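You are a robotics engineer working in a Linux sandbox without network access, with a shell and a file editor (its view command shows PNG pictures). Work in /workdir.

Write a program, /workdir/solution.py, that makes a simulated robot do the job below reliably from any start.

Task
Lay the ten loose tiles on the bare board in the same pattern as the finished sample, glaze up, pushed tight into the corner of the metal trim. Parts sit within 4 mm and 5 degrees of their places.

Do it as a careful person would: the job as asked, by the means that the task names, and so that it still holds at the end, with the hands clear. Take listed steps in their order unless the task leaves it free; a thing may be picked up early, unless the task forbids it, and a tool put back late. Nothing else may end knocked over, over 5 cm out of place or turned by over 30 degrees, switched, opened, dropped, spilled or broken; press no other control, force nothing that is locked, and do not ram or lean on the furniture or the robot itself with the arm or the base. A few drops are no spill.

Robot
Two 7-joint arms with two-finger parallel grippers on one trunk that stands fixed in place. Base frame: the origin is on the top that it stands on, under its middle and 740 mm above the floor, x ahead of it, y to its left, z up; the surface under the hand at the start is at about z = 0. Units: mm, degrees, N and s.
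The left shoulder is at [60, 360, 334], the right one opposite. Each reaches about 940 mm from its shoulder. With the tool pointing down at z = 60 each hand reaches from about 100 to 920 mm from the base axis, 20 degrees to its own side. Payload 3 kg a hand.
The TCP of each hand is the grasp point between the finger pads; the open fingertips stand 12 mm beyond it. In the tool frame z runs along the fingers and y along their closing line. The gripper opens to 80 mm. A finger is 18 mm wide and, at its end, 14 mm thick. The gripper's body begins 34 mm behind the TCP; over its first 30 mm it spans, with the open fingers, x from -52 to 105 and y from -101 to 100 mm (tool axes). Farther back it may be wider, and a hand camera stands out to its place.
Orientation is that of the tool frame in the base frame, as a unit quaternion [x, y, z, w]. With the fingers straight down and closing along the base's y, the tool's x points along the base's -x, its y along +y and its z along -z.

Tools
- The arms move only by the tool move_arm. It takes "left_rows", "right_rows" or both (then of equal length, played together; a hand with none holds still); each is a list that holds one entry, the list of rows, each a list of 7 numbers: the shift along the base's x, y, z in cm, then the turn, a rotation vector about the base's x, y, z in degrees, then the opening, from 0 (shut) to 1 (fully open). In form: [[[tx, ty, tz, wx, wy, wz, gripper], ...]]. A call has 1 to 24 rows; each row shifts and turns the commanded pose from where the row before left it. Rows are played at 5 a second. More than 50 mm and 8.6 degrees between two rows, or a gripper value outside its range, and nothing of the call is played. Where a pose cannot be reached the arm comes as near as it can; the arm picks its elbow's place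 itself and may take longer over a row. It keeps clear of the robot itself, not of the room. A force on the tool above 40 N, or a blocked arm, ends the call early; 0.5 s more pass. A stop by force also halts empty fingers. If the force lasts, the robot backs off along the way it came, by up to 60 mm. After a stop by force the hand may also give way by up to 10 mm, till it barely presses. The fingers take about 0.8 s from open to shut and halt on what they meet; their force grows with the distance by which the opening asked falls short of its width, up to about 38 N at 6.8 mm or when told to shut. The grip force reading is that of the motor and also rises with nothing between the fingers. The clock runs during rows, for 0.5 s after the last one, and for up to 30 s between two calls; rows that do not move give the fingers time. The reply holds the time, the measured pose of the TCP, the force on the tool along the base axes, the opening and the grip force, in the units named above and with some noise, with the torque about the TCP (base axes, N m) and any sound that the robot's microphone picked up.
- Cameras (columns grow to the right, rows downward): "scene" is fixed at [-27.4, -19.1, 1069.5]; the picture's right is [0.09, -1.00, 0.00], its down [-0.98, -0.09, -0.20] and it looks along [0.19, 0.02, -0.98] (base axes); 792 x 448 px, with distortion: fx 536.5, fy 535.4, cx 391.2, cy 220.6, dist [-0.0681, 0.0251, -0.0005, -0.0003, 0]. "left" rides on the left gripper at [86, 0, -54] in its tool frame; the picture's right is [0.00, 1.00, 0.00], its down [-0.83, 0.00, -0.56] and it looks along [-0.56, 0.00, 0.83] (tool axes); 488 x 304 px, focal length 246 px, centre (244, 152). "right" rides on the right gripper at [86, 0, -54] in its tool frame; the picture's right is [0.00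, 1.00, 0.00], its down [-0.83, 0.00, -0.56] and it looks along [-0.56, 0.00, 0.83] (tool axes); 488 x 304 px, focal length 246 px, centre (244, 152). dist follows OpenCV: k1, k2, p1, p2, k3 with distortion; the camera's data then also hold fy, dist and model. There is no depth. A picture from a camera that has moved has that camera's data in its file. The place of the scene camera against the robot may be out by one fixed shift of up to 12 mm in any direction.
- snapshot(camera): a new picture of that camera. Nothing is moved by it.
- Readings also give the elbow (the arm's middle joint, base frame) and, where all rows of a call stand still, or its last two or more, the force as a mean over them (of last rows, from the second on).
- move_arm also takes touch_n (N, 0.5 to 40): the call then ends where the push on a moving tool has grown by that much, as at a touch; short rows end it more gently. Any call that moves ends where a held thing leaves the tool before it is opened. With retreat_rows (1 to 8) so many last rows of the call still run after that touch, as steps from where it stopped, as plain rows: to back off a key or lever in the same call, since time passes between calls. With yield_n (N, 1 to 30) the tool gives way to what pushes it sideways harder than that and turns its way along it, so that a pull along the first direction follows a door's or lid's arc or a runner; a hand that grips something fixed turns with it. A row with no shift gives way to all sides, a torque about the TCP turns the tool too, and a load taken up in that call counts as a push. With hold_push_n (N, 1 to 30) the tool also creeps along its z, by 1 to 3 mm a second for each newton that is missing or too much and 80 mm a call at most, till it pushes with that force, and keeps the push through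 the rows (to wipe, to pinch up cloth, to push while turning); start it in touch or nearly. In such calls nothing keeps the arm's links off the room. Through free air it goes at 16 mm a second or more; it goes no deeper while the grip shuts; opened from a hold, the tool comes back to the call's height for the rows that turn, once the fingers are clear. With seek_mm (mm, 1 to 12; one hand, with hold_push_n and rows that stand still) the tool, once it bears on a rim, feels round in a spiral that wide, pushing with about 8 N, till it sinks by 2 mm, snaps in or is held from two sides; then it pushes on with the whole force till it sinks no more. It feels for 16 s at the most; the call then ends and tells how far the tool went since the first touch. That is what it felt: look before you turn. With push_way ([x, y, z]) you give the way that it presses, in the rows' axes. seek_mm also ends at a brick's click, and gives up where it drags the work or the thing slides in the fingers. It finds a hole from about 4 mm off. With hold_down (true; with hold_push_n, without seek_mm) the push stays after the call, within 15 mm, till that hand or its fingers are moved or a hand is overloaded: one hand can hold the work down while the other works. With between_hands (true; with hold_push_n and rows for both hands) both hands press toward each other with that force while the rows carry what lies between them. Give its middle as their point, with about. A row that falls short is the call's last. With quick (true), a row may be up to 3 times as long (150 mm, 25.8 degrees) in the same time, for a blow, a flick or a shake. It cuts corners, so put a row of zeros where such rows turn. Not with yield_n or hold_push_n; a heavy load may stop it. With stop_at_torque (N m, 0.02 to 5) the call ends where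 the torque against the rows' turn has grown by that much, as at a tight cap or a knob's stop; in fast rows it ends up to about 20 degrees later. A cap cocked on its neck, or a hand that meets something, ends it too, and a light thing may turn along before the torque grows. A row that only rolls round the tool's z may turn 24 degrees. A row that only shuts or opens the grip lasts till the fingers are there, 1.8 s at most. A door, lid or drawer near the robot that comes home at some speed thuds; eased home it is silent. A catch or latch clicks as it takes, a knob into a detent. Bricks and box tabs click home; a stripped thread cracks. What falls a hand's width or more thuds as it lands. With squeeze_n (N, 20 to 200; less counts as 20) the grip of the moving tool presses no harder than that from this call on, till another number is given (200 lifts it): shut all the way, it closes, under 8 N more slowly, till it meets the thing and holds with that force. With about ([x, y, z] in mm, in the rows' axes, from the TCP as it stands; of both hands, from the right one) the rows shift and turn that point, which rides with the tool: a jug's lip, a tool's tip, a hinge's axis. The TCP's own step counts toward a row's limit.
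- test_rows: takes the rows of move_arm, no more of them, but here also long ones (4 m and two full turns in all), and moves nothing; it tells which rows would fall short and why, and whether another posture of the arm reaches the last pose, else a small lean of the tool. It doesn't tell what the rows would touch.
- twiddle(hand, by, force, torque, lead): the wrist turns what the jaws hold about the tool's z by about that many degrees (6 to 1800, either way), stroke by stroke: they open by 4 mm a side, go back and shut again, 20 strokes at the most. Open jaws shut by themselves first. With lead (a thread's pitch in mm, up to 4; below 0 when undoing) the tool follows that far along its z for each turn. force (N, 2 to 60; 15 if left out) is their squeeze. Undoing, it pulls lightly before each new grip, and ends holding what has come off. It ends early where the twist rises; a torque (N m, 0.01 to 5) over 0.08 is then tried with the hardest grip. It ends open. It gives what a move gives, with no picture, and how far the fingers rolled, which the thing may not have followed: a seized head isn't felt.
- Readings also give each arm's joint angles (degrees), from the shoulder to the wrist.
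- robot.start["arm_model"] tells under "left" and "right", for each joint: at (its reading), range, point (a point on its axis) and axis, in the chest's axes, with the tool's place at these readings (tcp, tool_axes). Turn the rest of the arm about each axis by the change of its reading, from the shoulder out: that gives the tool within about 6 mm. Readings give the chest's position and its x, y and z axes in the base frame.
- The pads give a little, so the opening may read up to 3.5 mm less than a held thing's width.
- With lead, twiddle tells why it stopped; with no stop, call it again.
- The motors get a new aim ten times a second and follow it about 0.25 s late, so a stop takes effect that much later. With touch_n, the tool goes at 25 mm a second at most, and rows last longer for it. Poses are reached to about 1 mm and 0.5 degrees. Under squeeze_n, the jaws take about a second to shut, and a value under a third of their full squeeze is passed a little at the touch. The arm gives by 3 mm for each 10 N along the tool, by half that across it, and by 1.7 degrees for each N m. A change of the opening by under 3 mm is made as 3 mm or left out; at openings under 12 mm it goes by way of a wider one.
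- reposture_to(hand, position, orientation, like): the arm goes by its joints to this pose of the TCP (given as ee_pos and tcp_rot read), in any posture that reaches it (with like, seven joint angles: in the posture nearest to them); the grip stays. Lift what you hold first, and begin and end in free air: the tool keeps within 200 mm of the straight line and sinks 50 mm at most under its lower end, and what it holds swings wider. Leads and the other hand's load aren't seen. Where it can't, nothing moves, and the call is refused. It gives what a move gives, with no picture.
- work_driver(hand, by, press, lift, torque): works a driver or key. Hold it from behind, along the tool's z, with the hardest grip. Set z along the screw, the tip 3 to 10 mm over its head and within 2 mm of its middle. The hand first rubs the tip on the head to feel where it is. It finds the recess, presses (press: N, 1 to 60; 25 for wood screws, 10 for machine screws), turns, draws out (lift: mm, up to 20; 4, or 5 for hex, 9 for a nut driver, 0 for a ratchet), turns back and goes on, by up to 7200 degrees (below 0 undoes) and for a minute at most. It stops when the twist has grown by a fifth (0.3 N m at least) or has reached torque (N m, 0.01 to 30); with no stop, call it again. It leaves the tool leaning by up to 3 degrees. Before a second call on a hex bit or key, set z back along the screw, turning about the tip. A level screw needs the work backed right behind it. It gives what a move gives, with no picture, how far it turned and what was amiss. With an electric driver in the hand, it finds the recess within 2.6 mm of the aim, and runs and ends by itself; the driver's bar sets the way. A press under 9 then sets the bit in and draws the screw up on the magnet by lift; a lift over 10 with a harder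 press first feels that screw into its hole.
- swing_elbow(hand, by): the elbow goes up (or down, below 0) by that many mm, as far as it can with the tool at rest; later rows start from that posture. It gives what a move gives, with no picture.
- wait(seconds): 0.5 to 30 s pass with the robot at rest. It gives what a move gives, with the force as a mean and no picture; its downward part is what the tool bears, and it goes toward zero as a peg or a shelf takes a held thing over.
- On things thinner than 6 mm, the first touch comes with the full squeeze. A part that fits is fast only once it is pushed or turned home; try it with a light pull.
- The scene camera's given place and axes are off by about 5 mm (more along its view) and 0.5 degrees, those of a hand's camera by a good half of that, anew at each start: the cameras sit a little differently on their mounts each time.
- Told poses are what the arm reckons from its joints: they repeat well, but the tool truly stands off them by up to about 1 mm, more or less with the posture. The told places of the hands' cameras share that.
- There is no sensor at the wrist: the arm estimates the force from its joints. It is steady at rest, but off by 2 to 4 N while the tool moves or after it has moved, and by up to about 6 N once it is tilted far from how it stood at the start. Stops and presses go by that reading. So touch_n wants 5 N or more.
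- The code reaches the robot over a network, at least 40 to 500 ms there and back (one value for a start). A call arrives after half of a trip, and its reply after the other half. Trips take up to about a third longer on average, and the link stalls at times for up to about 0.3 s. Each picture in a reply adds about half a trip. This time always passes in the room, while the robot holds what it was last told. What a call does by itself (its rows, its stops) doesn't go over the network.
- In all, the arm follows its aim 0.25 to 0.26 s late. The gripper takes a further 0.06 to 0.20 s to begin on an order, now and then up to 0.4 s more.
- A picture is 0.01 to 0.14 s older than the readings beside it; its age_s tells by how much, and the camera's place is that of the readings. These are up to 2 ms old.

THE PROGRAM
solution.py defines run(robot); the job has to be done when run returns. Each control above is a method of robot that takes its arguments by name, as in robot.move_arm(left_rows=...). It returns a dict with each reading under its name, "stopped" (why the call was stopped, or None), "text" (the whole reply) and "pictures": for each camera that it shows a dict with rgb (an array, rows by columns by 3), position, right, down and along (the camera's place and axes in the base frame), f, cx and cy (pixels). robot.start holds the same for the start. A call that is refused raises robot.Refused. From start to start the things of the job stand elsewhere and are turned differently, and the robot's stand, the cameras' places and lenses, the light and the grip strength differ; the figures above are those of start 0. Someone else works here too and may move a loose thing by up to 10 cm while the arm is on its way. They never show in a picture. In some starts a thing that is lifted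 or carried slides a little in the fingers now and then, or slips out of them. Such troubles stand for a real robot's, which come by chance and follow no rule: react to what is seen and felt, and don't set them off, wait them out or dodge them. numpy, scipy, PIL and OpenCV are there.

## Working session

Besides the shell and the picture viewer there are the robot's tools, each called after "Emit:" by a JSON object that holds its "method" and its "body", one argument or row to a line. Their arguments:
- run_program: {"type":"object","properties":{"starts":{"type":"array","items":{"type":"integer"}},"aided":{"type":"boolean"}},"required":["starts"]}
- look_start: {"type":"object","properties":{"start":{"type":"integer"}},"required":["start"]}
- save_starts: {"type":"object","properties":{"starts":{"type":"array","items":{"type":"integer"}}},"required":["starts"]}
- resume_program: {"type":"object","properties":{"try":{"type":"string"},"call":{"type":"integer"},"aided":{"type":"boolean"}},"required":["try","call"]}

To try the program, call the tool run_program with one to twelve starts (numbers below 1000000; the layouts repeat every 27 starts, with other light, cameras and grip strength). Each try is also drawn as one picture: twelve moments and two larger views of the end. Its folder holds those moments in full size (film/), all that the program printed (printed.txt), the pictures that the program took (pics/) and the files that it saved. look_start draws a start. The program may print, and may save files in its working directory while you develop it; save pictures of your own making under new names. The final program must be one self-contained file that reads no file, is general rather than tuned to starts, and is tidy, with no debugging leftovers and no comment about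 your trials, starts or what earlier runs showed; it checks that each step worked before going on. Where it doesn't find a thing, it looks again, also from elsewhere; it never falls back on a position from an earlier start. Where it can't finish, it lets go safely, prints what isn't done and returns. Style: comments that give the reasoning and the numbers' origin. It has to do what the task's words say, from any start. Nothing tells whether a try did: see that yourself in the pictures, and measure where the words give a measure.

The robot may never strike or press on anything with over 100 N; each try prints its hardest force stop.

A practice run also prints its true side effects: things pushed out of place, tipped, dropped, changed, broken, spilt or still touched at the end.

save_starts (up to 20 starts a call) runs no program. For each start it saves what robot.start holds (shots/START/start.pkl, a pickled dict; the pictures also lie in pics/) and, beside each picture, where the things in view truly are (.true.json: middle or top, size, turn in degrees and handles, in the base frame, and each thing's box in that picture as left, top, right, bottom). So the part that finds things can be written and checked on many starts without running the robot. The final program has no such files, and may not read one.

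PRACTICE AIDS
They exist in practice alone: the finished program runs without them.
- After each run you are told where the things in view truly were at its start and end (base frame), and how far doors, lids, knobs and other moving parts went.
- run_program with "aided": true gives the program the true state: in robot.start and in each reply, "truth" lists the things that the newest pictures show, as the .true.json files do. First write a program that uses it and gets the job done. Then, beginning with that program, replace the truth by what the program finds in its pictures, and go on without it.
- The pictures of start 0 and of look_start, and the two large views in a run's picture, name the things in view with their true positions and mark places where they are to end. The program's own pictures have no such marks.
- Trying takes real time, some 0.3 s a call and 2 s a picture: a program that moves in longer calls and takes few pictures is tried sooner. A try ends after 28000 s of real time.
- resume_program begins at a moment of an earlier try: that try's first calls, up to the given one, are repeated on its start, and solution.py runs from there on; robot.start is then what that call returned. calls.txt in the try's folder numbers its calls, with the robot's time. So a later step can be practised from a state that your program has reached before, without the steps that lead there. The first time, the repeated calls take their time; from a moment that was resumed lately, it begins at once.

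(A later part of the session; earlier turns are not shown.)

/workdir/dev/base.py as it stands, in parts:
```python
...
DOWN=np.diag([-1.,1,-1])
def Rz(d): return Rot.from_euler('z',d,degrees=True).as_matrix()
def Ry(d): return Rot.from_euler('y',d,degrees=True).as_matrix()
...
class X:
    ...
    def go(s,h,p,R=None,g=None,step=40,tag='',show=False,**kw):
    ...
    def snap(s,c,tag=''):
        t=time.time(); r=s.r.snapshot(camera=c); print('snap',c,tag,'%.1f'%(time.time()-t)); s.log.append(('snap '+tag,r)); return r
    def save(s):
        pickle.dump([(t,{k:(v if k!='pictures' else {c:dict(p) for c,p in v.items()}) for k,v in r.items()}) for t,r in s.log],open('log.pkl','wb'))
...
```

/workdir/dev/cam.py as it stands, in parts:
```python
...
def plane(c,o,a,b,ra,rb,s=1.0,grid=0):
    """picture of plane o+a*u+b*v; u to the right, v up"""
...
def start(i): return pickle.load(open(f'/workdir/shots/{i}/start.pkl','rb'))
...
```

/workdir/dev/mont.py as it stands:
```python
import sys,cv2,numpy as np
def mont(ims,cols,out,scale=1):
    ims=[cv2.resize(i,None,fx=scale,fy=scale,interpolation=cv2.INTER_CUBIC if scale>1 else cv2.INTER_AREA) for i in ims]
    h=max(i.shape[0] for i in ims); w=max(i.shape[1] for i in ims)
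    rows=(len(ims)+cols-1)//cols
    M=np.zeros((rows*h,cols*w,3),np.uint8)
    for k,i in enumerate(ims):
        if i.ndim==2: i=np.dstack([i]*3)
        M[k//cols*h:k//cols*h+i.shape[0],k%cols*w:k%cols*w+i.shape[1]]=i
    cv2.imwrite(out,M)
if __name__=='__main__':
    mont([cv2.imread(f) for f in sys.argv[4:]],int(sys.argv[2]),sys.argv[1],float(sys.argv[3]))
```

```bash
cd /workdir; cat runs/007_start0/printed.txt | grep -v "^left\|^chest" | cut -c1-260 | head -75
```

```text
 right dt 0.9 t 1.8 want [ 500 -350  380] got [499.4, -350.7, 380.8] [0.0, 1.0, 0.0, 0.0] F [1.0, 0.6, 1.4] w 79.9 0.1 [-8.0, -21.0, 8.3, 133.3, 3.2, 67.5, -1.5] None []
 right dt 1.2 t 4.6 want [ 309 -283  200] got [308.8, -283.3, 200.0] [0.0, 1.0, -0.001, 0.001] F [0.7, 0.5, 1.5] w 79.9 0.0 [-28.5, -66.6, 59.6, 173.8, 57.4, 69.6, -22.8] None []
 right dt 0.5 t 5.7 want [ 309 -283   80] got [309.2, -282.6, 147.1] [-0.028, 1.0, 0.0, -0.001] F [-0.7, 0.0, 1.0] w 79.9 0.2 [-38.1, -79.7, 81.5, 173.6, 80.3, 80.8, -34.9] None []
   TRUTH [('bare back', [283.0, -122.0, 12.0], -90.0, 0), ('yellow sq', [309.0, -283.0, 6.0], 7.0, 0), ('yellow sq', [329.0, 113.0, 6.0], 87.0, 0)]
 right dt 0.6 t 7.4 want [ 309 -283   20] got [309.0, -282.6, 146.9] [-0.028, 1.0, 0.0, -0.001] F [-0.7, 0.0, 1.0] w 68.0 0.0 [-38.1, -79.6, 81.5, 173.7, 80.4, 80.7, -34.9] None []
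table right dt 1.0 t 9.7 want [ 309 -283    5] got [309.0, -283.2, 133.5] [-0.028, 1.0, 0.001, -0.001] F [0.3, -0.4, 1.6] w 68.0 0.1 [-38.6, -77.5, 84.6, 173.7, 83.2, 78.3, -35.4] None []
[309.0, -283.2, 133.6] [0.3, -0.3, 1.6]
 right dt 0.9 t 12.7 want [ 309 -283   14] got [309.3, -282.9, 56.2] [-0.028, 1.0, 0.0, -0.001] F [-0.9, 0.0, 0.8] w 68.0 0.0 [-47.5, -69.1, 104.5, 170.4, 100.7, 67.1, -40.5] None []
   TRUTH [('yellow sq', [309.0, -283.0, 6.0], 7.0, 0), ('yellow sq', [329.0, 113.0, 6.0], 87.0, 0)]
grip right dt 0.7 t 14.4 want [ 309 -283   14] got [309.2, -282.9, 56.1] [-0.028, 1.0, 0.0, -0.001] F [-1.0, 0.0, 0.8] w 0.0 25.9 [-47.4, -69.1, 104.5, 170.4, 100.7, 67.1, -40.5] None []
time_s: 14.4
right_ee_pos: [309.2, -282.9, 56.1]
right_tcp_rot: [-0.028, 1.0, 0.0, -0.001]
right_wrist_force: [-1.0, 0.0, 0.8]
right_mean force: [-0.96, -0.03, 0.79]
right_ft_torque: [0.16, 0.0, 0.03]
right_gripper_width: 0.0
right_finger_force: 25.9
right_joint angles: [-47.4, -69.1, 104.5, 170.4, 100.7, 67.1, -40.5]
right_elbow: [-86.0, -82.9, 427.1]
right joints allow a turn about the tool's z of: [0.0, 0.0]
   TRUTH [('yellow sq', [309.0, -283.0, 6.0], 7.0, 0), ('yellow sq', [329.0, 113.0, 6.0], 87.0, 0)]
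 right dt 0.6 t 15.8 want [ 309 -283   60] got [308.1, -282.5, 101.5] [-0.028, 1.0, 0.001, 0.0] F [0.6, -0.5, 0.7] w 0.0 25.9 [-40.9, -70.3, 91.9, 173.2, 89.5, 70.3, -36.8] None []
   TRUTH [('yellow sq', [309.0, -283.0, 6.0], 7.0, 0), ('yellow sq', [329.0, 113.0, 6.0], 87.0, 0)]
 right dt 0.9 t 18.0 want [340 -75  60] got [339.7, -74.0, 101.3] [0.035, 0.999, -0.003, -0.002] F [-0.9, 1.4, 0.3] w 0.0 25.9 [-41.7, -57.0, 98.1, 148.9, 77.4, 58.4, -0.6] None []
   TRUTH [('yellow sq', [309.0, -283.0, 6.0], 7.0, 0), ('yellow sq', [329.0, 113.0, 6.0], 87.0, 0)]
 right dt 0.5 t 19.2 want [340 -75  32] got [340.1, -75.2, 73.6] [0.036, 0.999, -0.001, -0.003] F [-1.3, 0.3, 2.3] w 0.0 26.4 [-45.7, -55.9, 104.1, 148.1, 81.1, 54.6, -2.5] None []
board right dt 1.7 t 23.3 want [340 -75  15] got [340.1, -75.2, 57.0] [0.036, 0.999, 0.0, -0.002] F [-0.4, 1.6, 2.9] w 0.0 26.2 [-48.0, -56.7, 107.5, 147.3, 83.8, 53.5, -3.8] None []
time_s: 23.3
right_ee_pos: [340.1, -75.2, 57.0]
right_tcp_rot: [0.036, 0.999, 0.0, -0.002]
right_wrist_force: [-0.4, 1.6, 2.9]
right_ft_torque: [-0.04, -0.19, 0.19]
right_gripper_width: 0.0
right_finger_force: 26.2
right_joint angles: [-48.0, -56.7, 107.5, 147.3, 83.8, 53.5, -3.8]
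right_elbow: [-67.1, -101.2, 487.2]
right joints allow a turn about the tool's z of: [10.0, -240.0]
   TRUTH [('yellow sq', [309.0, -283.0, 6.0], 7.0, 0), ('yellow sq', [329.0, 113.0, 6.0], 87.0, 0)]
[340.1, -75.2, 57.1] [-0.4, 1.6, 2.9]
 right dt 0.4 t 26.2 want [340.  -75.   59.1] got [340.2, -74.2, 59.1] [0.036, 0.999, 0.0, -0.002] F [0.1, 1.4, 3.2] w 0.0 25.9 [-47.7, -56.5, 107.1, 147.3, 83.4, 53.6, -3.4] None []
 right dt 0.7 t 27.9 want [358.  -75.   59.1] got [357.5, -74.5, 58.7] [0.036, 0.999, 0.0, -0.003] F [-1.5, 0.4, 3.3] w 0.0 25.9 [-52.5, -53.9, 108.7, 145.3, 80.9, 51.1, -4.3] None []
   TRUTH [('bare back', [283.0, -122.0, 12.0], -90.0, 0), ('yellow sq', [309.0, -283.0, 6.0], 7.0, 0), ('yellow sq', [329.0, 113.0, 6.0], 87.0, 0)]
 right dt 0.4 t 29.1 want [360.  -75.   59.1] got [359.6, -74.6, 58.5] [0.036, 0.999, 0.0, -0.002] F [-2.0, 0.4, 3.3] w 0.0 26.2 [-52.9, -54.1, 108.8, 145.1, 80.9, 51.1, -4.4] None []
   TRUTH [('bare back', [283.0, -122.0, 12.0], -90.0, 0), ('yellow sq', [309.0, -283.0, 6.0], 7.0, 0), ('yellow sq', [329.0, 113.0, 6.0], 87.0, 0)]
 right dt 0.4 t 30.3 want [362.  -75.   59.1] got [361.5, -74.2, 58.6] [0.036, 0.999, 0.0, -0.002] F [-1.7, -0.4, 2.4] w 0.0 26.1 [-53.2, -54.2, 108.9, 144.8, 80.8, 51.2, -4.5] None []
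   TRUTH [('bare back', [283.0, -122.0, 12.0], -90.0, 0), ('yellow sq', [309.0, -283.0, 6.0], 7.0, 0), ('yellow sq', [329.0, 113.0, 6.0], 87.0, 0)]
 right dt 0.4 t 31.5 want [364.  -75.   59.1] got [363.4, -74.1, 58.6] [0.036, 0.999, 0.0, -0.002] F [-1.4, -0.3, 1.7] w 0.0 25.8 [-54.4, -52.5, 109.6, 144.6, 79.6, 49.6, -4.3] None []
   TRUTH [('bare back', [283.0, -122.0, 12.0], -90.0, 0), ('yellow sq', [309.0, -283.0, 6.0], 7.0, 0), ('yellow sq', [329.0, 113.0, 6.0], 87.0, 0)]
 right dt 0.4 t 32.7 want [366.  -75.   59.1] got [365.7, -74.2, 58.5] [0.036, 0.999, 0.0, -0.002] F [-1.3, 0.4, 1.9] w 0.0 25.9 [-54.8, -52.6, 109.7, 144.3, 79.6, 49.7, -4.4] None []
   TRUTH [('bare back', [283.0, -122.0, 12.0], -90.0, 0), ('yellow sq', [309.0, -283.0, 6.0], 7.0, 0), ('yellow sq', [329.0, 113.0, 6.0], 87.0, 0)]
 right dt 0.4 t 33.9 want [368.  -75.   59.1] got [368.2, -74.2, 58.4] [0.036, 0.999, 0.0, -0.002] F [-1.6, 0.8, 1.8] w 0.0 25.4 [-55.2, -52.7, 109.7, 144.1, 79.5, 49.8, -4.6] None []
   TRUTH [('bare back', [283.0, -122.0, 12.0], -90.0, 0), ('yellow sq', [309.0, -283.0, 6.0], 7.0, 0), ('yellow sq', [329.0, 113.0, 6.0], 87.0, 0)]
 right dt 0.4 t 35.1 want [370.  -75.   59.1] got [369.6, -74.2, 58.3] [0.036, 0.999, 0.0, -0.002] F [-1.7, 0.7, 1.7] w 0.0 26.3 [-55.6, -52.8, 109.8, 143.8, 79.4, 49.9, -4.6] None []
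   TRUTH [('bare back', [283.0, -122.0, 12.0], -90.0, 0), ('yellow sq', [309.0, -283.0, 6.0], 7.0, 0), ('yellow sq', [329.0, 113.0, 6.0], 87.0, 0)]
 right dt 0.4 t 36.3 want [372.  -75.   59.1] got [371.9, -75.2, 58.5] [0.036, 0.999, 0.0, -0.002] F [-2.0, 1.1, 1.8] w 0.0 25.4 [-56.0, -52.9, 109.8, 143.7, 79.4, 50.0, -4.9] None []
   TRUTH [('bare back', [283.0, -122.0, 12.0], -90.0, 0), ('yellow sq', [309.0, -283.0, 6.0], 7.0, 0), ('yellow sq', [329.0, 113.0, 6.0], 87.0, 0)]
 right dt 0.7 t 38.1 want [340.  -75.   59.1] got [339.3, -74.2, 59.1] [0.036, 0.999, 0.0, -0.002] F [1.3, 0.2, 1.4] w 0.0 26.2 [-49.7, -50.9, 109.0, 147.6, 80.4, 48.2, -2.7] None []
open right dt 0.6 t 39.6 want [340.  -75.   59.1] got [339.4, -74.3, 58.9] [0.036, 0.999, 0.0, -0.002] F [1.3, 0.2, 1.4] w 60.4 0.1 [-49.8, -50.9, 109.0, 147.6, 80.3, 48.3, -2.7] None []
   TRUTH [('yellow sq', [309.0, -283.0, 6.0], 7.0, 0), ('yellow sq', [329.0, 113.0, 6.0], 87.0, 0)]
 right dt 0.4 t 40.7 want [340 -75  60] got [339.5, -74.3, 60.0] [0.036, 0.999, 0.0, -0.002] F [0.5, 0.5, 1.3] w 60.4 0.2 [-49.6, -50.8, 108.8, 147.6, 80.2, 48.3, -2.6] None []
 right dt 0.8 t 42.2 want [340 -75  60] got [339.4, -74.3, 59.8] [0.036, 0.999, 0.0, -0.002] F [0.5, 0.6, 1.3] w 15.5 0.1 [-49.6, -50.8, 108.8, 147.6, 80.2, 48.3, -2.6] None []
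 right dt 0.4 t 43.1 want [340 -75  40] got [339.5, -74.4, 39.7] [0.036, 0.999, 0.0, -0.002] F [-0.5, 0.5, 0.5] w 15.5 0.0 [-52.7, -52.2, 113.0, 146.4, 83.6, 47.3, -4.4] None []
top right dt 1.2 t 46.2 want [340 -75  28] got [340.2, -74.6, 27.7] [0.036, 0.999, 0.0, -0.002] F [-0.8, 1.2, 0.3] w 15.5 0.2 [-55.2, -52.0, 116.0, 145.5, 84.8, 45.5, -5.4] None []
drag right dt 1.0 t 48.1 want [320. -95.  28.] got [320.4, -94.3, 28.0] [0.036, 0.999, 0.0, -0.002] F [-0.8, -0.1, 0.3] w 15.5 0.1 [-52.0, -50.0, 115.6, 150.0, 87.1, 43.9, -7.2] None []
   TRUTH [('bare back', [283.0, -122.0, 12.0], -90.0, 0), ('yellow sq', [309.0, -283.0, 6.0], 7.0, 0), ('yellow sq', [329.0, 113.0, 6.0], 87.0, 0)]
drag right dt 0.6 t 49.7 want [320. -95.  28.] got [320.1, -94.6, 27.9] [-0.14, 0.99, 0.0, -0.002] F [-0.2, 0.8, 0.3] w 15.5 0.0 [-52.2, -49.5, 115.9, 150.1, 86.7, 43.4, -27.2] None []
   TRUTH [('bare back', [283.0, -122.0, 12.0], -90.0, 0), ('yellow sq', [309.0, -283.0, 6.0], 7.0, 0), ('yellow sq', [329.0, 113.0, 6.0], 87.0, 0)]
 right dt 0.5 t 51.1 want [320 -95  70] got [319.5, -94.1, 69.2] [-0.139, 0.99, 0.0, -0.002] F [0.7, 0.4, -1.5] w 0.0 29.6 [-44.9, -45.5, 106.1, 153.0, 78.2, 44.5, -22.3] None []
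   TRUTH [('bare back', [283.0, -122.0, 12.0], -90.0, 0), ('yellow sq', [309.0, -283.0, 6.0], 7.0, 0), ('yellow sq', [329.0, 113.0, 6.0], 87.0, 0)]
```

```bash
cd /workdir; cat >> dev/base.py <<'E'
class Kin:
    def __init__(s,start,h):
        m=start['arm_model'][h]; C=np.array(start['chest axes']).T; o=np.array(start['chest position'])
        s.q0=np.array(m['at']); s.pt=np.array(m['point'])@C.T+o; s.ax=np.array(m['axis'])@C.T; s.ax/=np.linalg.norm(s.ax,axis=1)[:,None]
        s.tcp=C@np.array(m['tcp'])+o; s.T=C@np.array(m['tool_axes']).T; s.rng=np.array(m['range'])
    def fk(s,q):
        R=np.eye(3); t=np.zeros(3); P=[];A=[]
        for i in range(7):
            P.append(R@s.pt[i]+t); A.append(R@s.ax[i])
            Ri=Rot.from_rotvec(s.ax[i]*np.radians(q[i]-s.q0[i])).as_matrix()
            t=t+R@(s.pt[i]-Ri@s.pt[i]); R=R@Ri
        return R@s.tcp+t,R@s.T,np.array(P),np.array(A)
    def ik(s,p,R,q,lock=None):
        q=np.array(q,float)
        for it in range(200):
            t,T,P,A=s.fk(q)
            e=np.r_[(np.array(p)-t)/300,Rot.from_matrix(R@T.T).as_rotvec()]
            J=np.vstack([np.cross(A,t-P).T/300,A.T])
            if lock is not None: J[:,lock]=0
            d=J.T@np.linalg.solve(J@J.T+1e-3*np.eye(6),e); d*=min(1,.3/np.abs(d).max())
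            q=np.clip(q+np.degrees(d),s.rng[:,0],s.rng[:,1])
            if np.abs(e).max()<1e-5: break
        return q
def rp(x,h,p,R,q):
    t=time.time()
    try: r=x.r.reposture_to(hand=h,position=[float(v) for v in p],orientation=Rot.from_matrix(R).as_quat().tolist(),like=[float(v) for v in q])
    except x.r.Refused as e: print('REFUSED',e); return
    print('rp dt %.1f'%(time.time()-t),r['time_s'],np.round(p,1),r[h+'_ee_pos'],r[h+'_tcp_rot'],'like',np.round(q,1),r[h+'_joint angles'],r[h+'_wrist_force'],r['stopped'])
    x.p[h]=np.array(p,float); x.R[h]=R; x.last=r
    return r
E
cat dev/base.py > solution.py; cat >> solution.py <<'E'
def run(robot):
    x=X(robot)
    h='left'; K=Kin(robot.start,h)
    def tr(x,*names):
        r=x.r.snapshot(camera=h)
        print('   TRUTH',[(t['name'][:9],t['centre'],t['yaw'],t['tilt']) for t in r['truth'] if any(n in t['name'] for n in names) and t['centre'][1]>-200])
        x.log.append(('snap',r))
    try:
        x.go('right',[500,-450,380])
        p=[400,200,200]; q=K.ik(p,DOWN,[0,0,25,110,0,60,15],2); r=rp(x,h,p,DOWN,q); print(r['text'][-300:])
        p=[329,113,80]; R=Rz(-3)@DOWN; q=K.ik(p,R,[40,0,0,140,0,60,15],2); rp(x,h,p,R,q)
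        tr(x,'yellow','board')
        x.go(h,[329,113,20],g=.85)
        x.go(h,[329,113,5],touch_n=6,step=1,tag='table'); 
        r=robot.wait(seconds=1); print(r[h+'_ee_pos'],r[h+'_wrist_force']); x.p[h]=np.array(r[h+'_ee_pos'])
        x.go(h,[329,113,14]); tr(x,'yellow')
        x.go(h,[329,113,14],g=0,tag='grip'); tr(x,'yellow')
        x.go(h,[329,113,60]); tr(x,'yellow')
        x.go(h,[340,-75,60],DOWN); tr(x,'yellow')
        x.go(h,[340,-75,32]);
        x.go(h,[340,-75,15],touch_n=6,step=1,tag='board'); tr(x,'yellow')
        r=robot.wait(seconds=1); print(r[h+'_ee_pos'],r[h+'_wrist_force']); x.p[h]=np.array(r[h+'_ee_pos'])
        z=x.p[h][2]+2
        x.go(h,[340,-75,z])
        for xx in (360,362,364,366,368,370,372):
            r=x.go(h,[xx,-75,z],step=4); tr(x,'yellow','board')
            if np.linalg.norm(r[h+'_wrist_force'])>20: break
        x.go(h,[340,-75,z],step=10)
        x.go(h,[340,-75,z],g=.75,tag='open'); tr(x,'yellow')
        x.go(h,[340,-75,60]); x.go(h,[340,-75,60],g=.2)
        x.go(h,[340,-75,42]);x.go(h,[340,-75,28],touch_n=5,step=1,tag='top')
        z=x.p[h][2]-1.5
        x.go(h,[340,-75,z])
        x.go(h,[320,-95,z],step=5,tag='drag'); tr(x,'yellow','board')
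        x.go(h,[320,-95,z],Rz(20)@DOWN,step=5,tag='drag'); tr(x,'yellow','board')
        x.go(h,[320,-95,70],g=0); tr(x,'yellow','board')
    finally: x.save()
E
```

```text
(no output)
```

Emit:
{"method": "run_program", "body": {
  "starts": [0],
  "aided": true
}}

```text
start 0: the program ran to its end; ended at 49 s after 48 calls; force stops 0; side effects: none; picture: runs/008_start0/film.png
truly, at the start (base frame, mm): bare backer board middle [283.0, -122.0, 12.0], turned -90.0 degrees; yellow square tile middle [309.0, -283.0, 6.0], turned 7.0 degrees; white oblong tile middle [250.0, 44.0, 6.0], turned -178.0 degrees; white oblong tile middle [253.0, -416.0, 6.0], turned -25.0 degrees; blue square tile middle [515.0, 73.0, 6.0], turned 127.0 degrees; blue square tile middle [361.0, -430.0, 6.0], turned -9.0 degrees; green oblong tile middle [343.0, 307.0, 6.0], turned -42.0 degrees; green oblong tile middle [193.0, -310.0, 6.0], turned 16.0 degrees; green oblong tile middle [145.0, 171.0, 6.0], turned -64.0 degrees; yellow square tile middle [329.0, 113.0, 6.0], turned 87.0 degrees; white oblong tile middle [498.0, -375.0, 6.0], turned -128.0 degrees; tile sample middle [522.0, -115.0, 127.0], turned -90.0 degrees
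truly, at the end (base frame, mm): bare backer board middle [290.0, -121.0, 12.0], turned -91.0 degrees; yellow square tile middle [309.0, -283.0, 6.0], turned 7.0 degrees; white oblong tile middle [250.0, 44.0, 6.0], turned -178.0 degrees; white oblong tile middle [253.0, -416.0, 6.0], turned -25.0 degrees; blue square tile middle [515.0, 73.0, 6.0], turned 127.0 degrees; blue square tile middle [361.0, -430.0, 6.0], turned -9.0 degrees; green oblong tile middle [343.0, 307.0, 6.0], turned -42.0 degrees; green oblong tile middle [193.0, -310.0, 6.0], turned 16.0 degrees; green oblong tile middle [145.0, 171.0, 6.0], turned -64.0 degrees; yellow square tile middle [322.0, -91.0, 19.0], turned 90.0 degrees; white oblong tile middle [498.0, -375.0, 6.0], turned -128.0 degrees; tile sample middle [522.0, -115.0, 127.0], turned -90.0 degrees
74.9, 28.8] [0.004, 1.0, -0.002, -0.001] F [-3.9, -0.9, 3.5] w 50.2 38.1 [51.9, 30.5, 2.2, 128.5, -2.7, 20.9, 55.8] None []
   TRUTH [('bare back', [290.0, -121.0, 12.0], -91.0, 0), ('yellow sq', [370.0, -75.0, 20.0], 89.0, 0)]
 left dt 1.2 t 36.0 want [340. -75.  29.] got [340.0, -75.3, 29.0] [0.002, 1.0, -0.001, 0.0] F [1.4, -1.6, 0.1] w 50.2 37.9 [54.7, 28.8, 2.1, 131.9, -2.9, 19.2, 59.1] None []
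open left dt 0.8 t 37.1 want [340. -75.  29.] got [340.0, -75.4, 28.9] [0.002, 1.0, -0.001, 0.0] F [1.3, -1.3, 0.6] w 60.4 0.1 [54.7, 28.9, 2.1, 131.9, -2.9, 19.2, 59.1] None []
   TRUTH [('yellow sq', [340.0, -75.0, 19.0], 90.0, 0)]
 left dt 0.4 t 38.3 want [340 -75  60] got [339.8, -74.3, 60.0] [0.002, 1.0, -0.001, 0.0] F [0.9, -0.5, 1.6] w 60.4 0.0 [54.4, 24.0, 2.5, 133.3, -2.5, 22.6, 58.8] None []
 left dt 0.5 t 39.6 want [340 -75  60] got [339.9, -74.5, 59.8] [0.002, 1.0, -0.001, 0.0] F [0.8, -0.4, 1.9] w 16.5 0.0 [54.4, 24.1, 2.5, 133.2, -2.5, 22.7, 58.8] None []
 left dt 0.4 t 40.5 want [340 -75  42] got [340.1, -74.7, 41.4] [0.002, 1.0, -0.001, -0.001] F [1.2, -1.3, 1.1] w 16.5 0.0 [54.5, 26.9, 2.3, 132.4, -2.7, 20.6, 59.0] None []
top left dt 1.1 t 42.8 want [340 -75  28] got [339.9, -75.4, 36.7] [0.002, 1.0, -0.001, 0.0] F [0.6, -1.1, 1.6] w 16.5 0.1 [54.6, 27.6, 2.2, 132.2, -2.8, 20.1, 59.1] stopped in row 8 (left hand): the force on the tool changed by as much as was asked; the commanded pose now lies on the row's line, as far along as the tool got []
 left dt 0.9 t 43.8 want [340.  -75.   35.2] got [339.9, -75.1, 36.6] [0.002, 1.0, -0.001, 0.0] F [0.8, -2.5, 3.4] w 16.2 0.1 [54.6, 27.6, 2.2, 132.3, -2.8, 20.0, 59.1] None []
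drag left dt 1.6 t 45.6 want [320.  -95.   35.2] got [320.9, -93.4, 36.9] [0.001, 1.0, 0.0, 0.0] F [2.7, 0.3, 4.1] w 16.2 0.0 [57.4, 28.2, 2.3, 131.1, -3.0, 20.8, 62.2] None []
   TRUTH [('bare back', [290.0, -121.0, 12.0], -91.0, 0), ('yellow sq', [322.0, -91.0, 18.0], 90.0, 0)]
drag left dt 1.1 t 47.2 want [320.  -95.   35.2] got [320.4, -94.8, 37.0] [-0.174, 0.985, 0.0, 0.0] F [0.4, 0.8, 5.4] w 16.2 0.1 [62.0, 28.3, -1.5, 130.9, 2.1, 20.9, 78.7] None []
   TRUTH [('bare back', [290.0, -121.0, 12.0], -91.0, 0), ('yellow sq', [322.0, -91.0, 18.0], 90.0, 0)]
 left dt 0.8 t 48.9 want [320 -95  70] got [320.3, -94.3, 70.3] [-0.174, 0.985, 0.0, 0.0] F [0.7, -0.7, 0.5] w 0.0 27.1 [62.2, 23.3, -1.8, 132.1, 1.7, 24.6, 79.0] None []
   TRUTH [('bare back', [290.0, -121.0, 12.0], -91.0, 0), ('yellow sq', [322.0, -91.0, 19.0], 90.0, 0)]
```

```bash
cd /workdir; cat runs/008_start0/printed.txt | grep -v "^left\|^chest" | sed -E 's/\[[-0-9., ]{35,}\] None \[\]//' | cut -c1-260 | head -42
```

```text
 right dt 1.0 t 2.2 want [ 500 -450  380] got [499.9, -450.8, 379.9] [0.0, 1.0, 0.001, 0.0] F [-0.5, 0.0, 0.9] w 79.9 0.1 
rp dt 1.1 4.5 [400 200 200] [400.1, 199.8, 199.4] [0.001, 1.0, -0.001, 0.0] like [  2.1 -18.2  25.  158.9  12.3  38.4  16.3] [3.0, -18.1, 24.0, 158.9, 12.0, 38.2, 16.4] [0.6, -1.6, 1.3] None
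1, 0.7]
right_ft_torque: [0.18, 0.05, -0.15]
right_gripper_width: 79.9
right_finger_force: 0.0
right_joint angles: [-13.0, -19.0, 1.2, 131.8, 0.4, 67.2, -12.0]
right_elbow: [36.1, -353.0, 660.1]
rp dt 1.0 6.4 [329 113  80] [328.4, 112.8, 79.7] [0.024, 1.0, 0.0, 0.001] like [ 42.6   4.9   0.  161.9   0.   13.2  39.6] [41.3, 4.9, 1.2, 162.0, -0.6, 13.0, 40.3] [1.1, -0.4, 2.4] None
   TRUTH [('bare back', [283.0, -122.0, 12.0], -90.0, 0), ('yellow sq', [329.0, 113.0, 6.0], 87.0, 0)]
 left dt 0.6 t 7.8 want [329 113  20] got [328.9, 112.9, 20.2] [0.025, 1.0, 0.0, 0.0] F [0.2, -0.8, 1.2] w 68.0 0.1 
table left dt 1.2 t 10.6 want [329 113   5] got [328.7, 112.9, 12.5] [0.025, 1.0, 0.0, 0.001] F [1.3, -0.2, 1.7] w 68.0 0.0 [42.1, 20.3, 0.0, 158.6, -1.9, 1.0, 41.2] stopped in row 10 (left hand): the force on the tool changed by as much as was asked; the comm
[328.8, 112.9, 12.5] [1.4, -0.3, 1.9]
 left dt 0.7 t 13.1 want [329 113  14] got [328.7, 112.9, 13.4] [0.025, 1.0, -0.001, 0.001] F [1.4, -0.1, 0.7] w 68.0 0.1 
   TRUTH [('yellow sq', [329.0, 113.0, 6.0], 87.0, 0)]
grip left dt 1.3 t 15.2 want [329 113  14] got [328.8, 112.7, 14.4] [0.025, 1.0, -0.001, 0.002] F [0.0, 1.8, 8.5] w 50.2 38.4 
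   TRUTH [('yellow sq', [329.0, 113.0, 6.0], 87.0, 0)]
 left dt 1.0 t 16.6 want [329 113  60] got [329.4, 113.8, 59.6] [0.024, 1.0, 0.0, 0.001] F [1.5, -0.9, -1.2] w 50.2 37.9 
   TRUTH [('yellow sq', [329.0, 114.0, 51.0], 87.0, 0)]
 left dt 1.6 t 18.8 want [340 -75  60] got [340.1, -75.3, 59.4] [0.002, 1.0, -0.002, -0.001] F [0.6, -0.8, -0.5] w 50.2 38.0 
   TRUTH [('yellow sq', [340.0, -75.0, 51.0], 90.0, 0)]
 left dt 0.7 t 20.0 want [340 -75  32] got [340.5, -75.3, 31.8] [0.002, 1.0, -0.003, -0.001] F [1.6, -0.2, 0.7] w 50.2 38.1 
board left dt 1.8 t 22.5 want [340 -75  15] got [340.0, -74.9, 27.0] [0.002, 1.0, -0.001, 0.0] F [0.5, -1.5, 1.0] w 50.2 38.3 [54.8, 29.1, 2.0, 131.8, -2.9, 18.9, 59.2] stopped in row 9 (left hand): the force on the tool changed by as much as was asked; the co
   TRUTH [('yellow sq', [340.0, -75.0, 19.0], 90.0, 0)]
[340.1, -74.9, 27.0] [0.7, -1.3, 1.1]
 left dt 0.9 t 25.4 want [340. -75.  29.] got [339.9, -74.9, 29.1] [0.002, 1.0, -0.001, 0.0] F [0.7, -1.4, 0.2] w 50.2 38.1 
 left dt 1.2 t 27.1 want [360. -75.  29.] got [359.8, -75.2, 28.7] [0.002, 1.0, -0.001, 0.0] F [0.3, -0.7, 0.2] w 50.2 37.7 
   TRUTH [('bare back', [283.0, -122.0, 12.0], -90.0, 0), ('yellow sq', [360.0, -75.0, 21.0], 90.0, 0)]
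 left dt 0.7 t 28.3 want [362. -75.  29.] got [361.7, -75.0, 28.8] [0.001, 1.0, -0.001, 0.0] F [0.4, -0.2, 0.2] w 50.2 38.5 
   TRUTH [('bare back', [283.0, -122.0, 12.0], -90.0, 0), ('yellow sq', [361.0, -75.0, 20.0], 90.0, 0)]
 left dt 0.7 t 29.5 want [364. -75.  29.] got [362.7, -74.7, 28.6] [0.001, 1.0, -0.001, -0.001] F [-1.5, -0.5, 0.7] w 50.2 38.0 
   TRUTH [('bare back', [283.0, -122.0, 12.0], -90.0, 0), ('yellow sq', [363.0, -75.0, 20.0], 90.0, 0)]
 left dt 0.9 t 30.7 want [366. -75.  29.] got [364.0, -75.0, 29.0] [0.001, 1.0, -0.001, -0.001] F [-4.5, 0.6, 3.3] w 50.2 38.1 
   TRUTH [('bare back', [284.0, -122.0, 12.0], -90.0, 0), ('yellow sq', [364.0, -75.0, 21.0], 90.0, 0)]
 left dt 0.8 t 31.9 want [368. -75.  29.] got [365.8, -74.9, 28.8] [0.003, 1.0, -0.001, -0.001] F [-4.6, -1.3, 3.1] w 50.2 38.0 
   TRUTH [('bare back', [286.0, -122.0, 12.0], -90.0, 0), ('yellow sq', [366.0, -75.0, 20.0], 90.0, 0)]
 left dt 0.9 t 33.1 want [370. -75.  29.] got [367.5, -75.1, 28.5] [0.004, 1.0, -0.001, -0.001] F [-5.4, -1.0, 2.2] w 50.2 38.4 
   TRUTH [('bare back', [287.0, -121.0, 12.0], -91.0, 0), ('yellow sq', [367.0, -75.0, 20.0], 89.0, 0)]
 left dt 0.9 t 34.2 want [372. -75.  29.] got [370.2, -74.9, 28.8] [0.004, 1.0, -0.002, -0.001] F [-3.9, -0.9, 3.5] w 50.2 38.1 
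   TRUTH [('bare back', [290.0, -121.0, 12.0], -91.0, 0), ('yellow sq', [370.0, -75.0, 20.0], 89.0, 0)]
 left dt 1.2 t 36.0 want [340. -75.  29.] got [340.0, -75.3, 29.0] [0.002, 1.0, -0.001, 0.0] F [1.4, -1.6, 0.1] w 50.2 37.9 
open left dt 0.8 t 37.1 want [340. -75.  29.] got [340.0, -75.4, 28.9] [0.002, 1.0, -0.001, 0.0] F [1.3, -1.3, 0.6] w 60.4 0.1 
```

```bash
cd /workdir; f=($(ls runs/008_start0/pics/*left.png)); python3 dev/mont.py tmp/m0.png 2 1.6 ${f[1]} ${f[2]} ${f[4]} ${f[5]} ${f[9]} ${f[17]}
cat dev/base.py > solution.py; cat >> solution.py <<'E'
def run(robot):
    x=X(robot)
    K={h:Kin(robot.start,h) for h in('left','right')}
    try:
        x.go('right',[500,-250,420])
        x.go('left',[450,200,420])
        # right camera looks level along +y
        R=Rz(90)@Ry(-56)@DOWN
        x.go('right',[450,-120,480],Rz(90)@DOWN)
        x.go('right',[450,-80,470],R)
        for yaw in (0,45,90,180,):
            x.go('left',[450,200,420],Rz(yaw)@DOWN,g=.7); x.snap('right','hand%d'%yaw)
        x.go('left',[450,200,420],Rz(90)@DOWN,g=0)
        x.go('right',[450,90,350],R,g=1); x.snap('right','fing90')
        x.go('left',[450,200,420],Rz(90)@DOWN,g=.5);x.snap('right','fing90')
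        x.go('right',[450,40,350],R,g=1)
        x.go('left',[450,200,420],Rz(0)@DOWN,g=1);x.snap('right','fing0')
        x.go('left',[450,400,420])
        x.go('right',[450,-100,470],R)
        x.go('right',[500,-400,420],Rz(90)@Ry(-30)@DOWN)
        x.go('right',[520,-400,160],Rz(90)@Ry(-40)@DOWN); x.snap('right','easel')
        x.go('right',[300,-300,160],Rz(90)@Ry(-40)@DOWN)
        x.go('right',[330,-260,75],Rz(90)@Ry(-20)@DOWN); x.snap('right','board')
    finally: x.save()
E
```

```text
(no output)
```

View /workdir/tmp/m0.png

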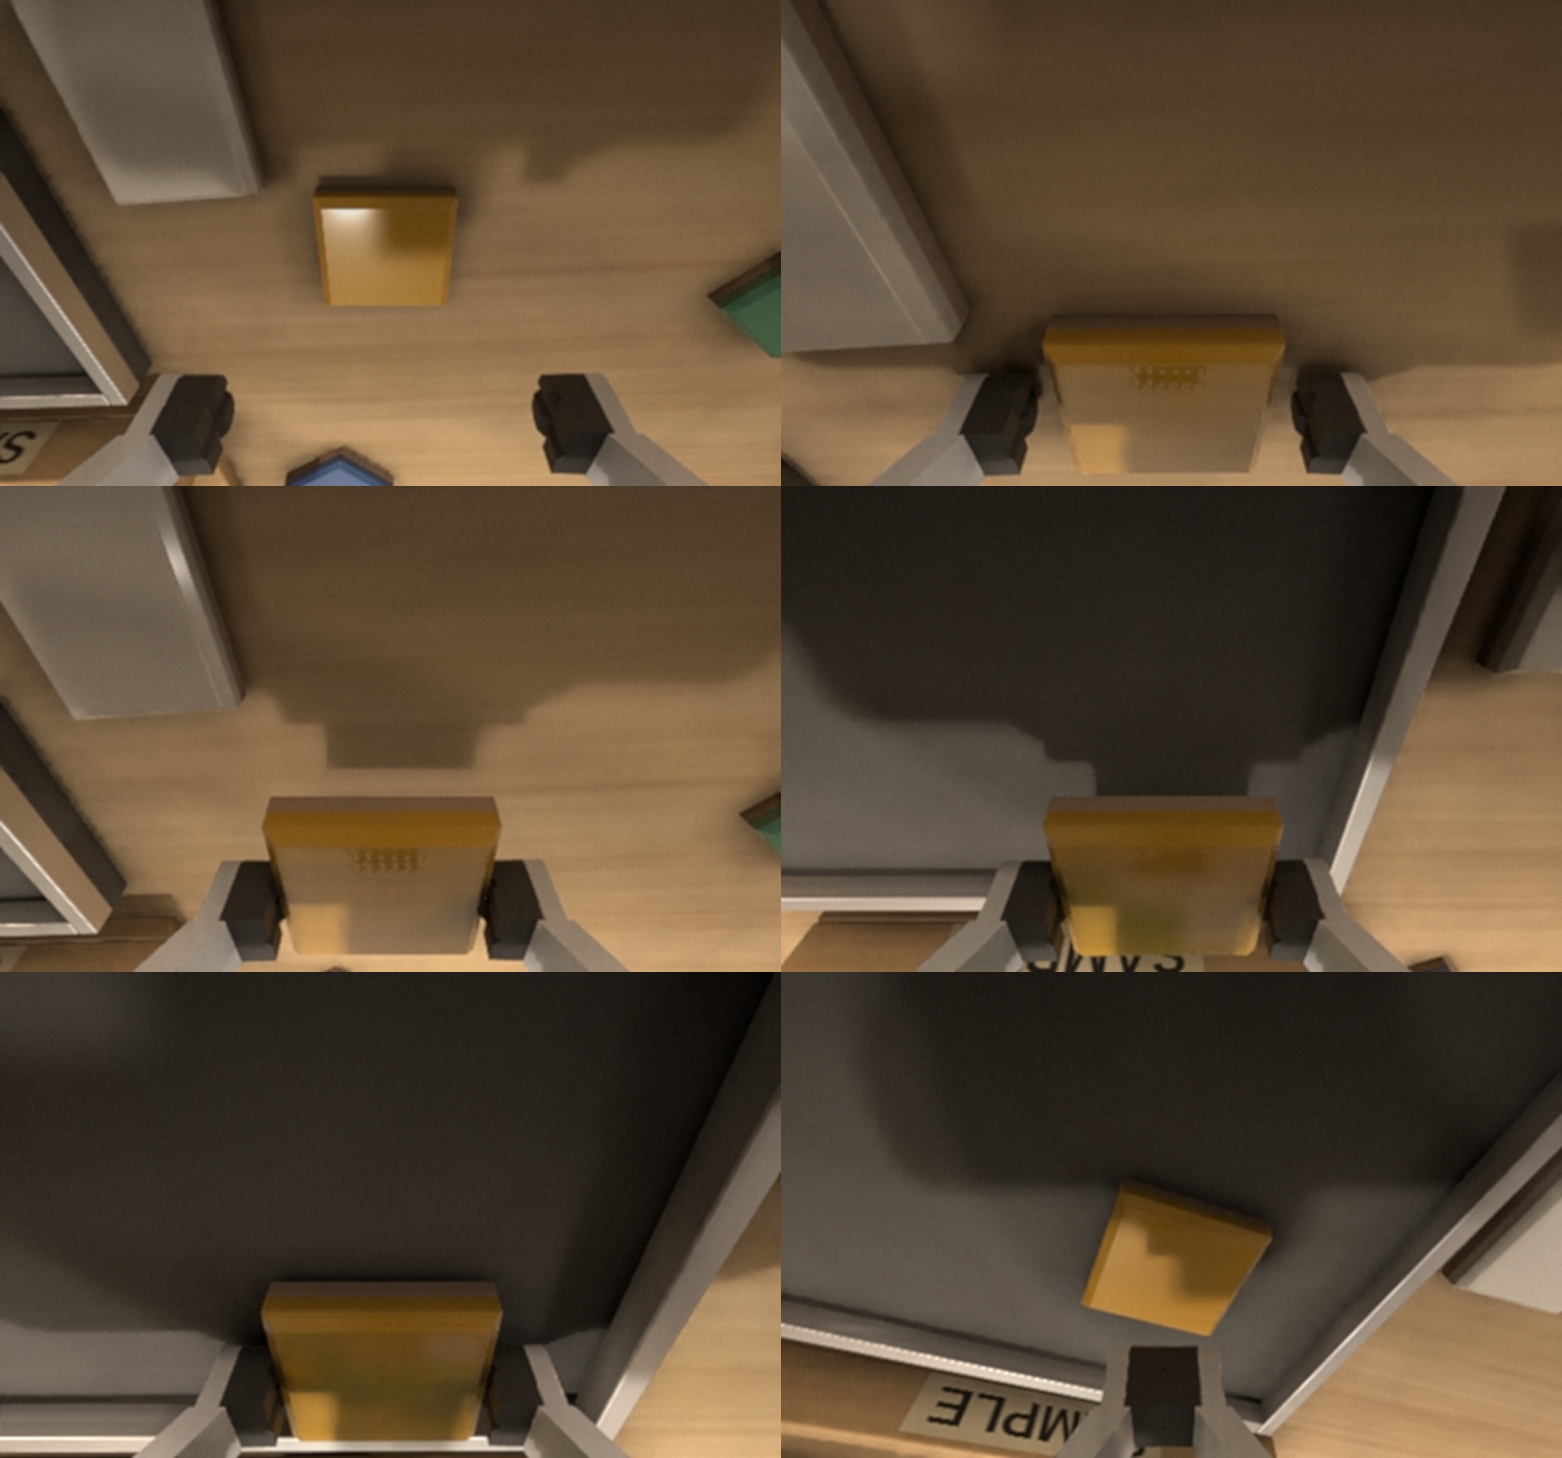

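Emit:
{"method": "run_program", "body": {
  "starts": [0],
  "aided": true
}}

```text
start 0: the program ran to its end; ended at 43 s after 28 calls; force stops 0; side effects: none; picture: runs/009_start0/film.png
truly, at the start (base frame, mm): bare backer board middle [283.0, -122.0, 12.0], turned -90.0 degrees; yellow square tile middle [309.0, -283.0, 6.0], turned 7.0 degrees; white oblong tile middle [250.0, 44.0, 6.0], turned -178.0 degrees; white oblong tile middle [253.0, -416.0, 6.0], turned -25.0 degrees; blue square tile middle [515.0, 73.0, 6.0], turned 127.0 degrees; blue square tile middle [361.0, -430.0, 6.0], turned -9.0 degrees; green oblong tile middle [343.0, 307.0, 6.0], turned -42.0 degrees; green oblong tile middle [193.0, -310.0, 6.0], turned 16.0 degrees; green oblong tile middle [145.0, 171.0, 6.0], turned -64.0 degrees; yellow square tile middle [329.0, 113.0, 6.0], turned 87.0 degrees; white oblong tile middle [498.0, -375.0, 6.0], turned -128.0 degrees; tile sample middle [522.0, -115.0, 127.0], turned -90.0 degrees
truly, at the end (base frame, mm): bare backer board middle [283.0, -122.0, 12.0], turned -90.0 degrees; yellow square tile middle [309.0, -283.0, 6.0], turned 7.0 degrees; white oblong tile middle [250.0, 44.0, 6.0], turned -178.0 degrees; white oblong tile middle [253.0, -416.0, 6.0], turned -25.0 degrees; blue square tile middle [515.0, 73.0, 6.0], turned 127.0 degrees; blue square tile middle [361.0, -430.0, 6.0], turned -9.0 degrees; green oblong tile middle [343.0, 307.0, 6.0], turned -42.0 degrees; green oblong tile middle [193.0, -310.0, 6.0], turned 16.0 degrees; green oblong tile middle [145.0, 171.0, 6.0], turned -64.0 degrees; yellow square tile middle [329.0, 113.0, 6.0], turned 87.0 degrees; tile sample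 middle [522.0, -115.0, 127.0], turned -90.0 degrees; red wing handle middle [370.0, -680.0, 13.0], turned -82.0 degrees; valve actuator middle [270.0, -705.0, 28.0], turned -90.0 degrees
 0.9 t 14.3 want [450 200 420] got [450.4, 199.7, 420.2] [0.709, -0.705, -0.003, 0.0] F [0.1, 0.3, 0.3] w 56.1 0.1 [-3.4, -26.8, 21.7, 130.7, 9.8, 74.9, 103.8] None []
snap right hand90 0.4
 left dt 1.5 t 17.5 want [450 200 420] got [450.3, 200.5, 420.3] [0.981, -0.192, 0.0, -0.002] F [1.1, -0.1, 0.2] w 56.1 0.0 [-92.3, -98.9, 43.9, 122.4, 69.8, 133.0, 118.8] None []
snap right hand180 0.7
 left dt 1.6 t 20.9 want [450 200 420] got [450.0, 201.0, 420.6] [-0.556, 0.831, 0.002, 0.0] F [2.0, -1.7, 1.4] w 0.0 26.0 [-70.3, -73.7, 54.3, 125.3, 54.4, 107.1, 41.1] None []
 right dt 0.9 t 22.8 want [450  90 350] got [448.7, 89.3, 350.2] [-0.624, 0.625, 0.332, 0.331] F [0.5, 0.1, 0.5] w 79.9 0.1 [37.6, -2.9, 6.1, 129.8, 80.4, 37.6, -108.0] None []
snap right fing90 0.7
 left dt 0.6 t 24.4 want [450 200 420] got [450.0, 200.5, 420.6] [-0.558, 0.83, 0.003, 0.001] F [1.9, -1.3, 2.1] w 39.9 0.2 [-70.3, -73.8, 54.4, 125.3, 54.5, 107.1, 41.4] None []
snap right fing90 0.4
 right dt 0.6 t 25.8 want [450  40 350] got [449.5, 39.3, 350.3] [0.624, -0.624, -0.332, -0.332] F [-0.4, 1.3, -1.6] w 79.9 0.0 [34.9, -8.2, 3.5, 135.5, 79.0, 41.8, -110.1] None []
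 left dt 1.4 t 28.9 want [450 200 420] got [450.2, 201.0, 420.5] [0.193, 0.981, 0.0, 0.001] F [0.5, -0.8, 0.3] w 79.9 0.1 [-56.8, -57.2, 54.5, 127.5, 43.4, 93.2, -38.7] None []
snap right fing0 0.9
 left dt 0.9 t 31.0 want [450 400 420] got [450.0, 401.1, 420.4] [0.193, 0.981, -0.001, 0.002] F [0.1, 0.4, 0.4] w 79.9 0.1 [-67.7, -48.3, 45.6, 133.4, 32.5, 85.6, -58.6] None []
 right dt 0.8 t 32.7 want [ 450 -100  470] got [449.2, -101.5, 470.7] [-0.624, 0.625, 0.331, 0.332] F [-0.5, 0.7, -1.2] w 79.9 0.2 [25.1, -27.7, -6.3, 138.0, 58.3, 62.0, -96.6] None []
 right dt 1.1 t 35.1 want [ 500 -400  420] got [498.5, -401.7, 420.8] [-0.682, 0.684, 0.184, 0.182] F [-0.8, 0.6, 0.4] w 79.9 0.0 [9.1, -19.0, -23.4, 126.1, 22.1, 79.4, -108.2] None []
 right dt 1.3 t 37.2 want [ 520 -400  160] got [519.7, -400.7, 160.5] [0.665, -0.664, -0.241, -0.242] F [0.5, 1.9, -0.2] w 79.9 0.0 [9.5, 11.1, -26.8, 135.0, 50.5, 61.7, -143.1] None []
snap right easel 0.6
 right dt 1.9 t 41.6 want [ 300 -300  160] got [305.5, -304.4, 160.4] [-0.664, 0.666, 0.239, 0.241] F [-0.1, 1.1, -1.3] w 79.9 0.1 [-68.4, -58.1, 67.3, 174.0, 81.7, 96.5, -155.7] None []
 right dt 0.9 t 42.9 want [ 330 -260   75] got [336.3, -264.4, 76.1] [0.697, -0.696, -0.125, -0.12] F [1.5, 0.6, 0.3] w 79.9 0.2 [-61.8, -58.1, 94.6, 168.1, 100.7, 73.7, -143.4] None []
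snap right board 0.4
```

```bash
cd /workdir; cat > tmp/a.py <<'E'
import sys; sys.path.insert(0,'dev')
from cam import *; from mont import mont
L=pickle.load(open('runs/009_start0/log.pkl','rb'))
ims=[];f=[]
for t,r in L:
    if t.startswith('snap hand'): ims.append(plane(r['pictures']['right'],[450,200,420],[1,0,0],[0,0,1],(-200,190),(-30,260),2,20))
    if t.startswith('snap fing'): f.append(plane(r['pictures']['right'],[450,200,420],[1,0,0],[0,0,1],(-55,55),(-20,45),7,10))
    if t=='snap easel': f.append(plane(r['pictures']['right'],[522,-228,0],[1,0,0],[0,0,1],(-200,200),(-10,270),1.9,20))
mont(ims,2,'tmp/m0.png'); mont(f,2,'tmp/m1.png')
E
python3 tmp/a.py
```

```text
(no output)
```

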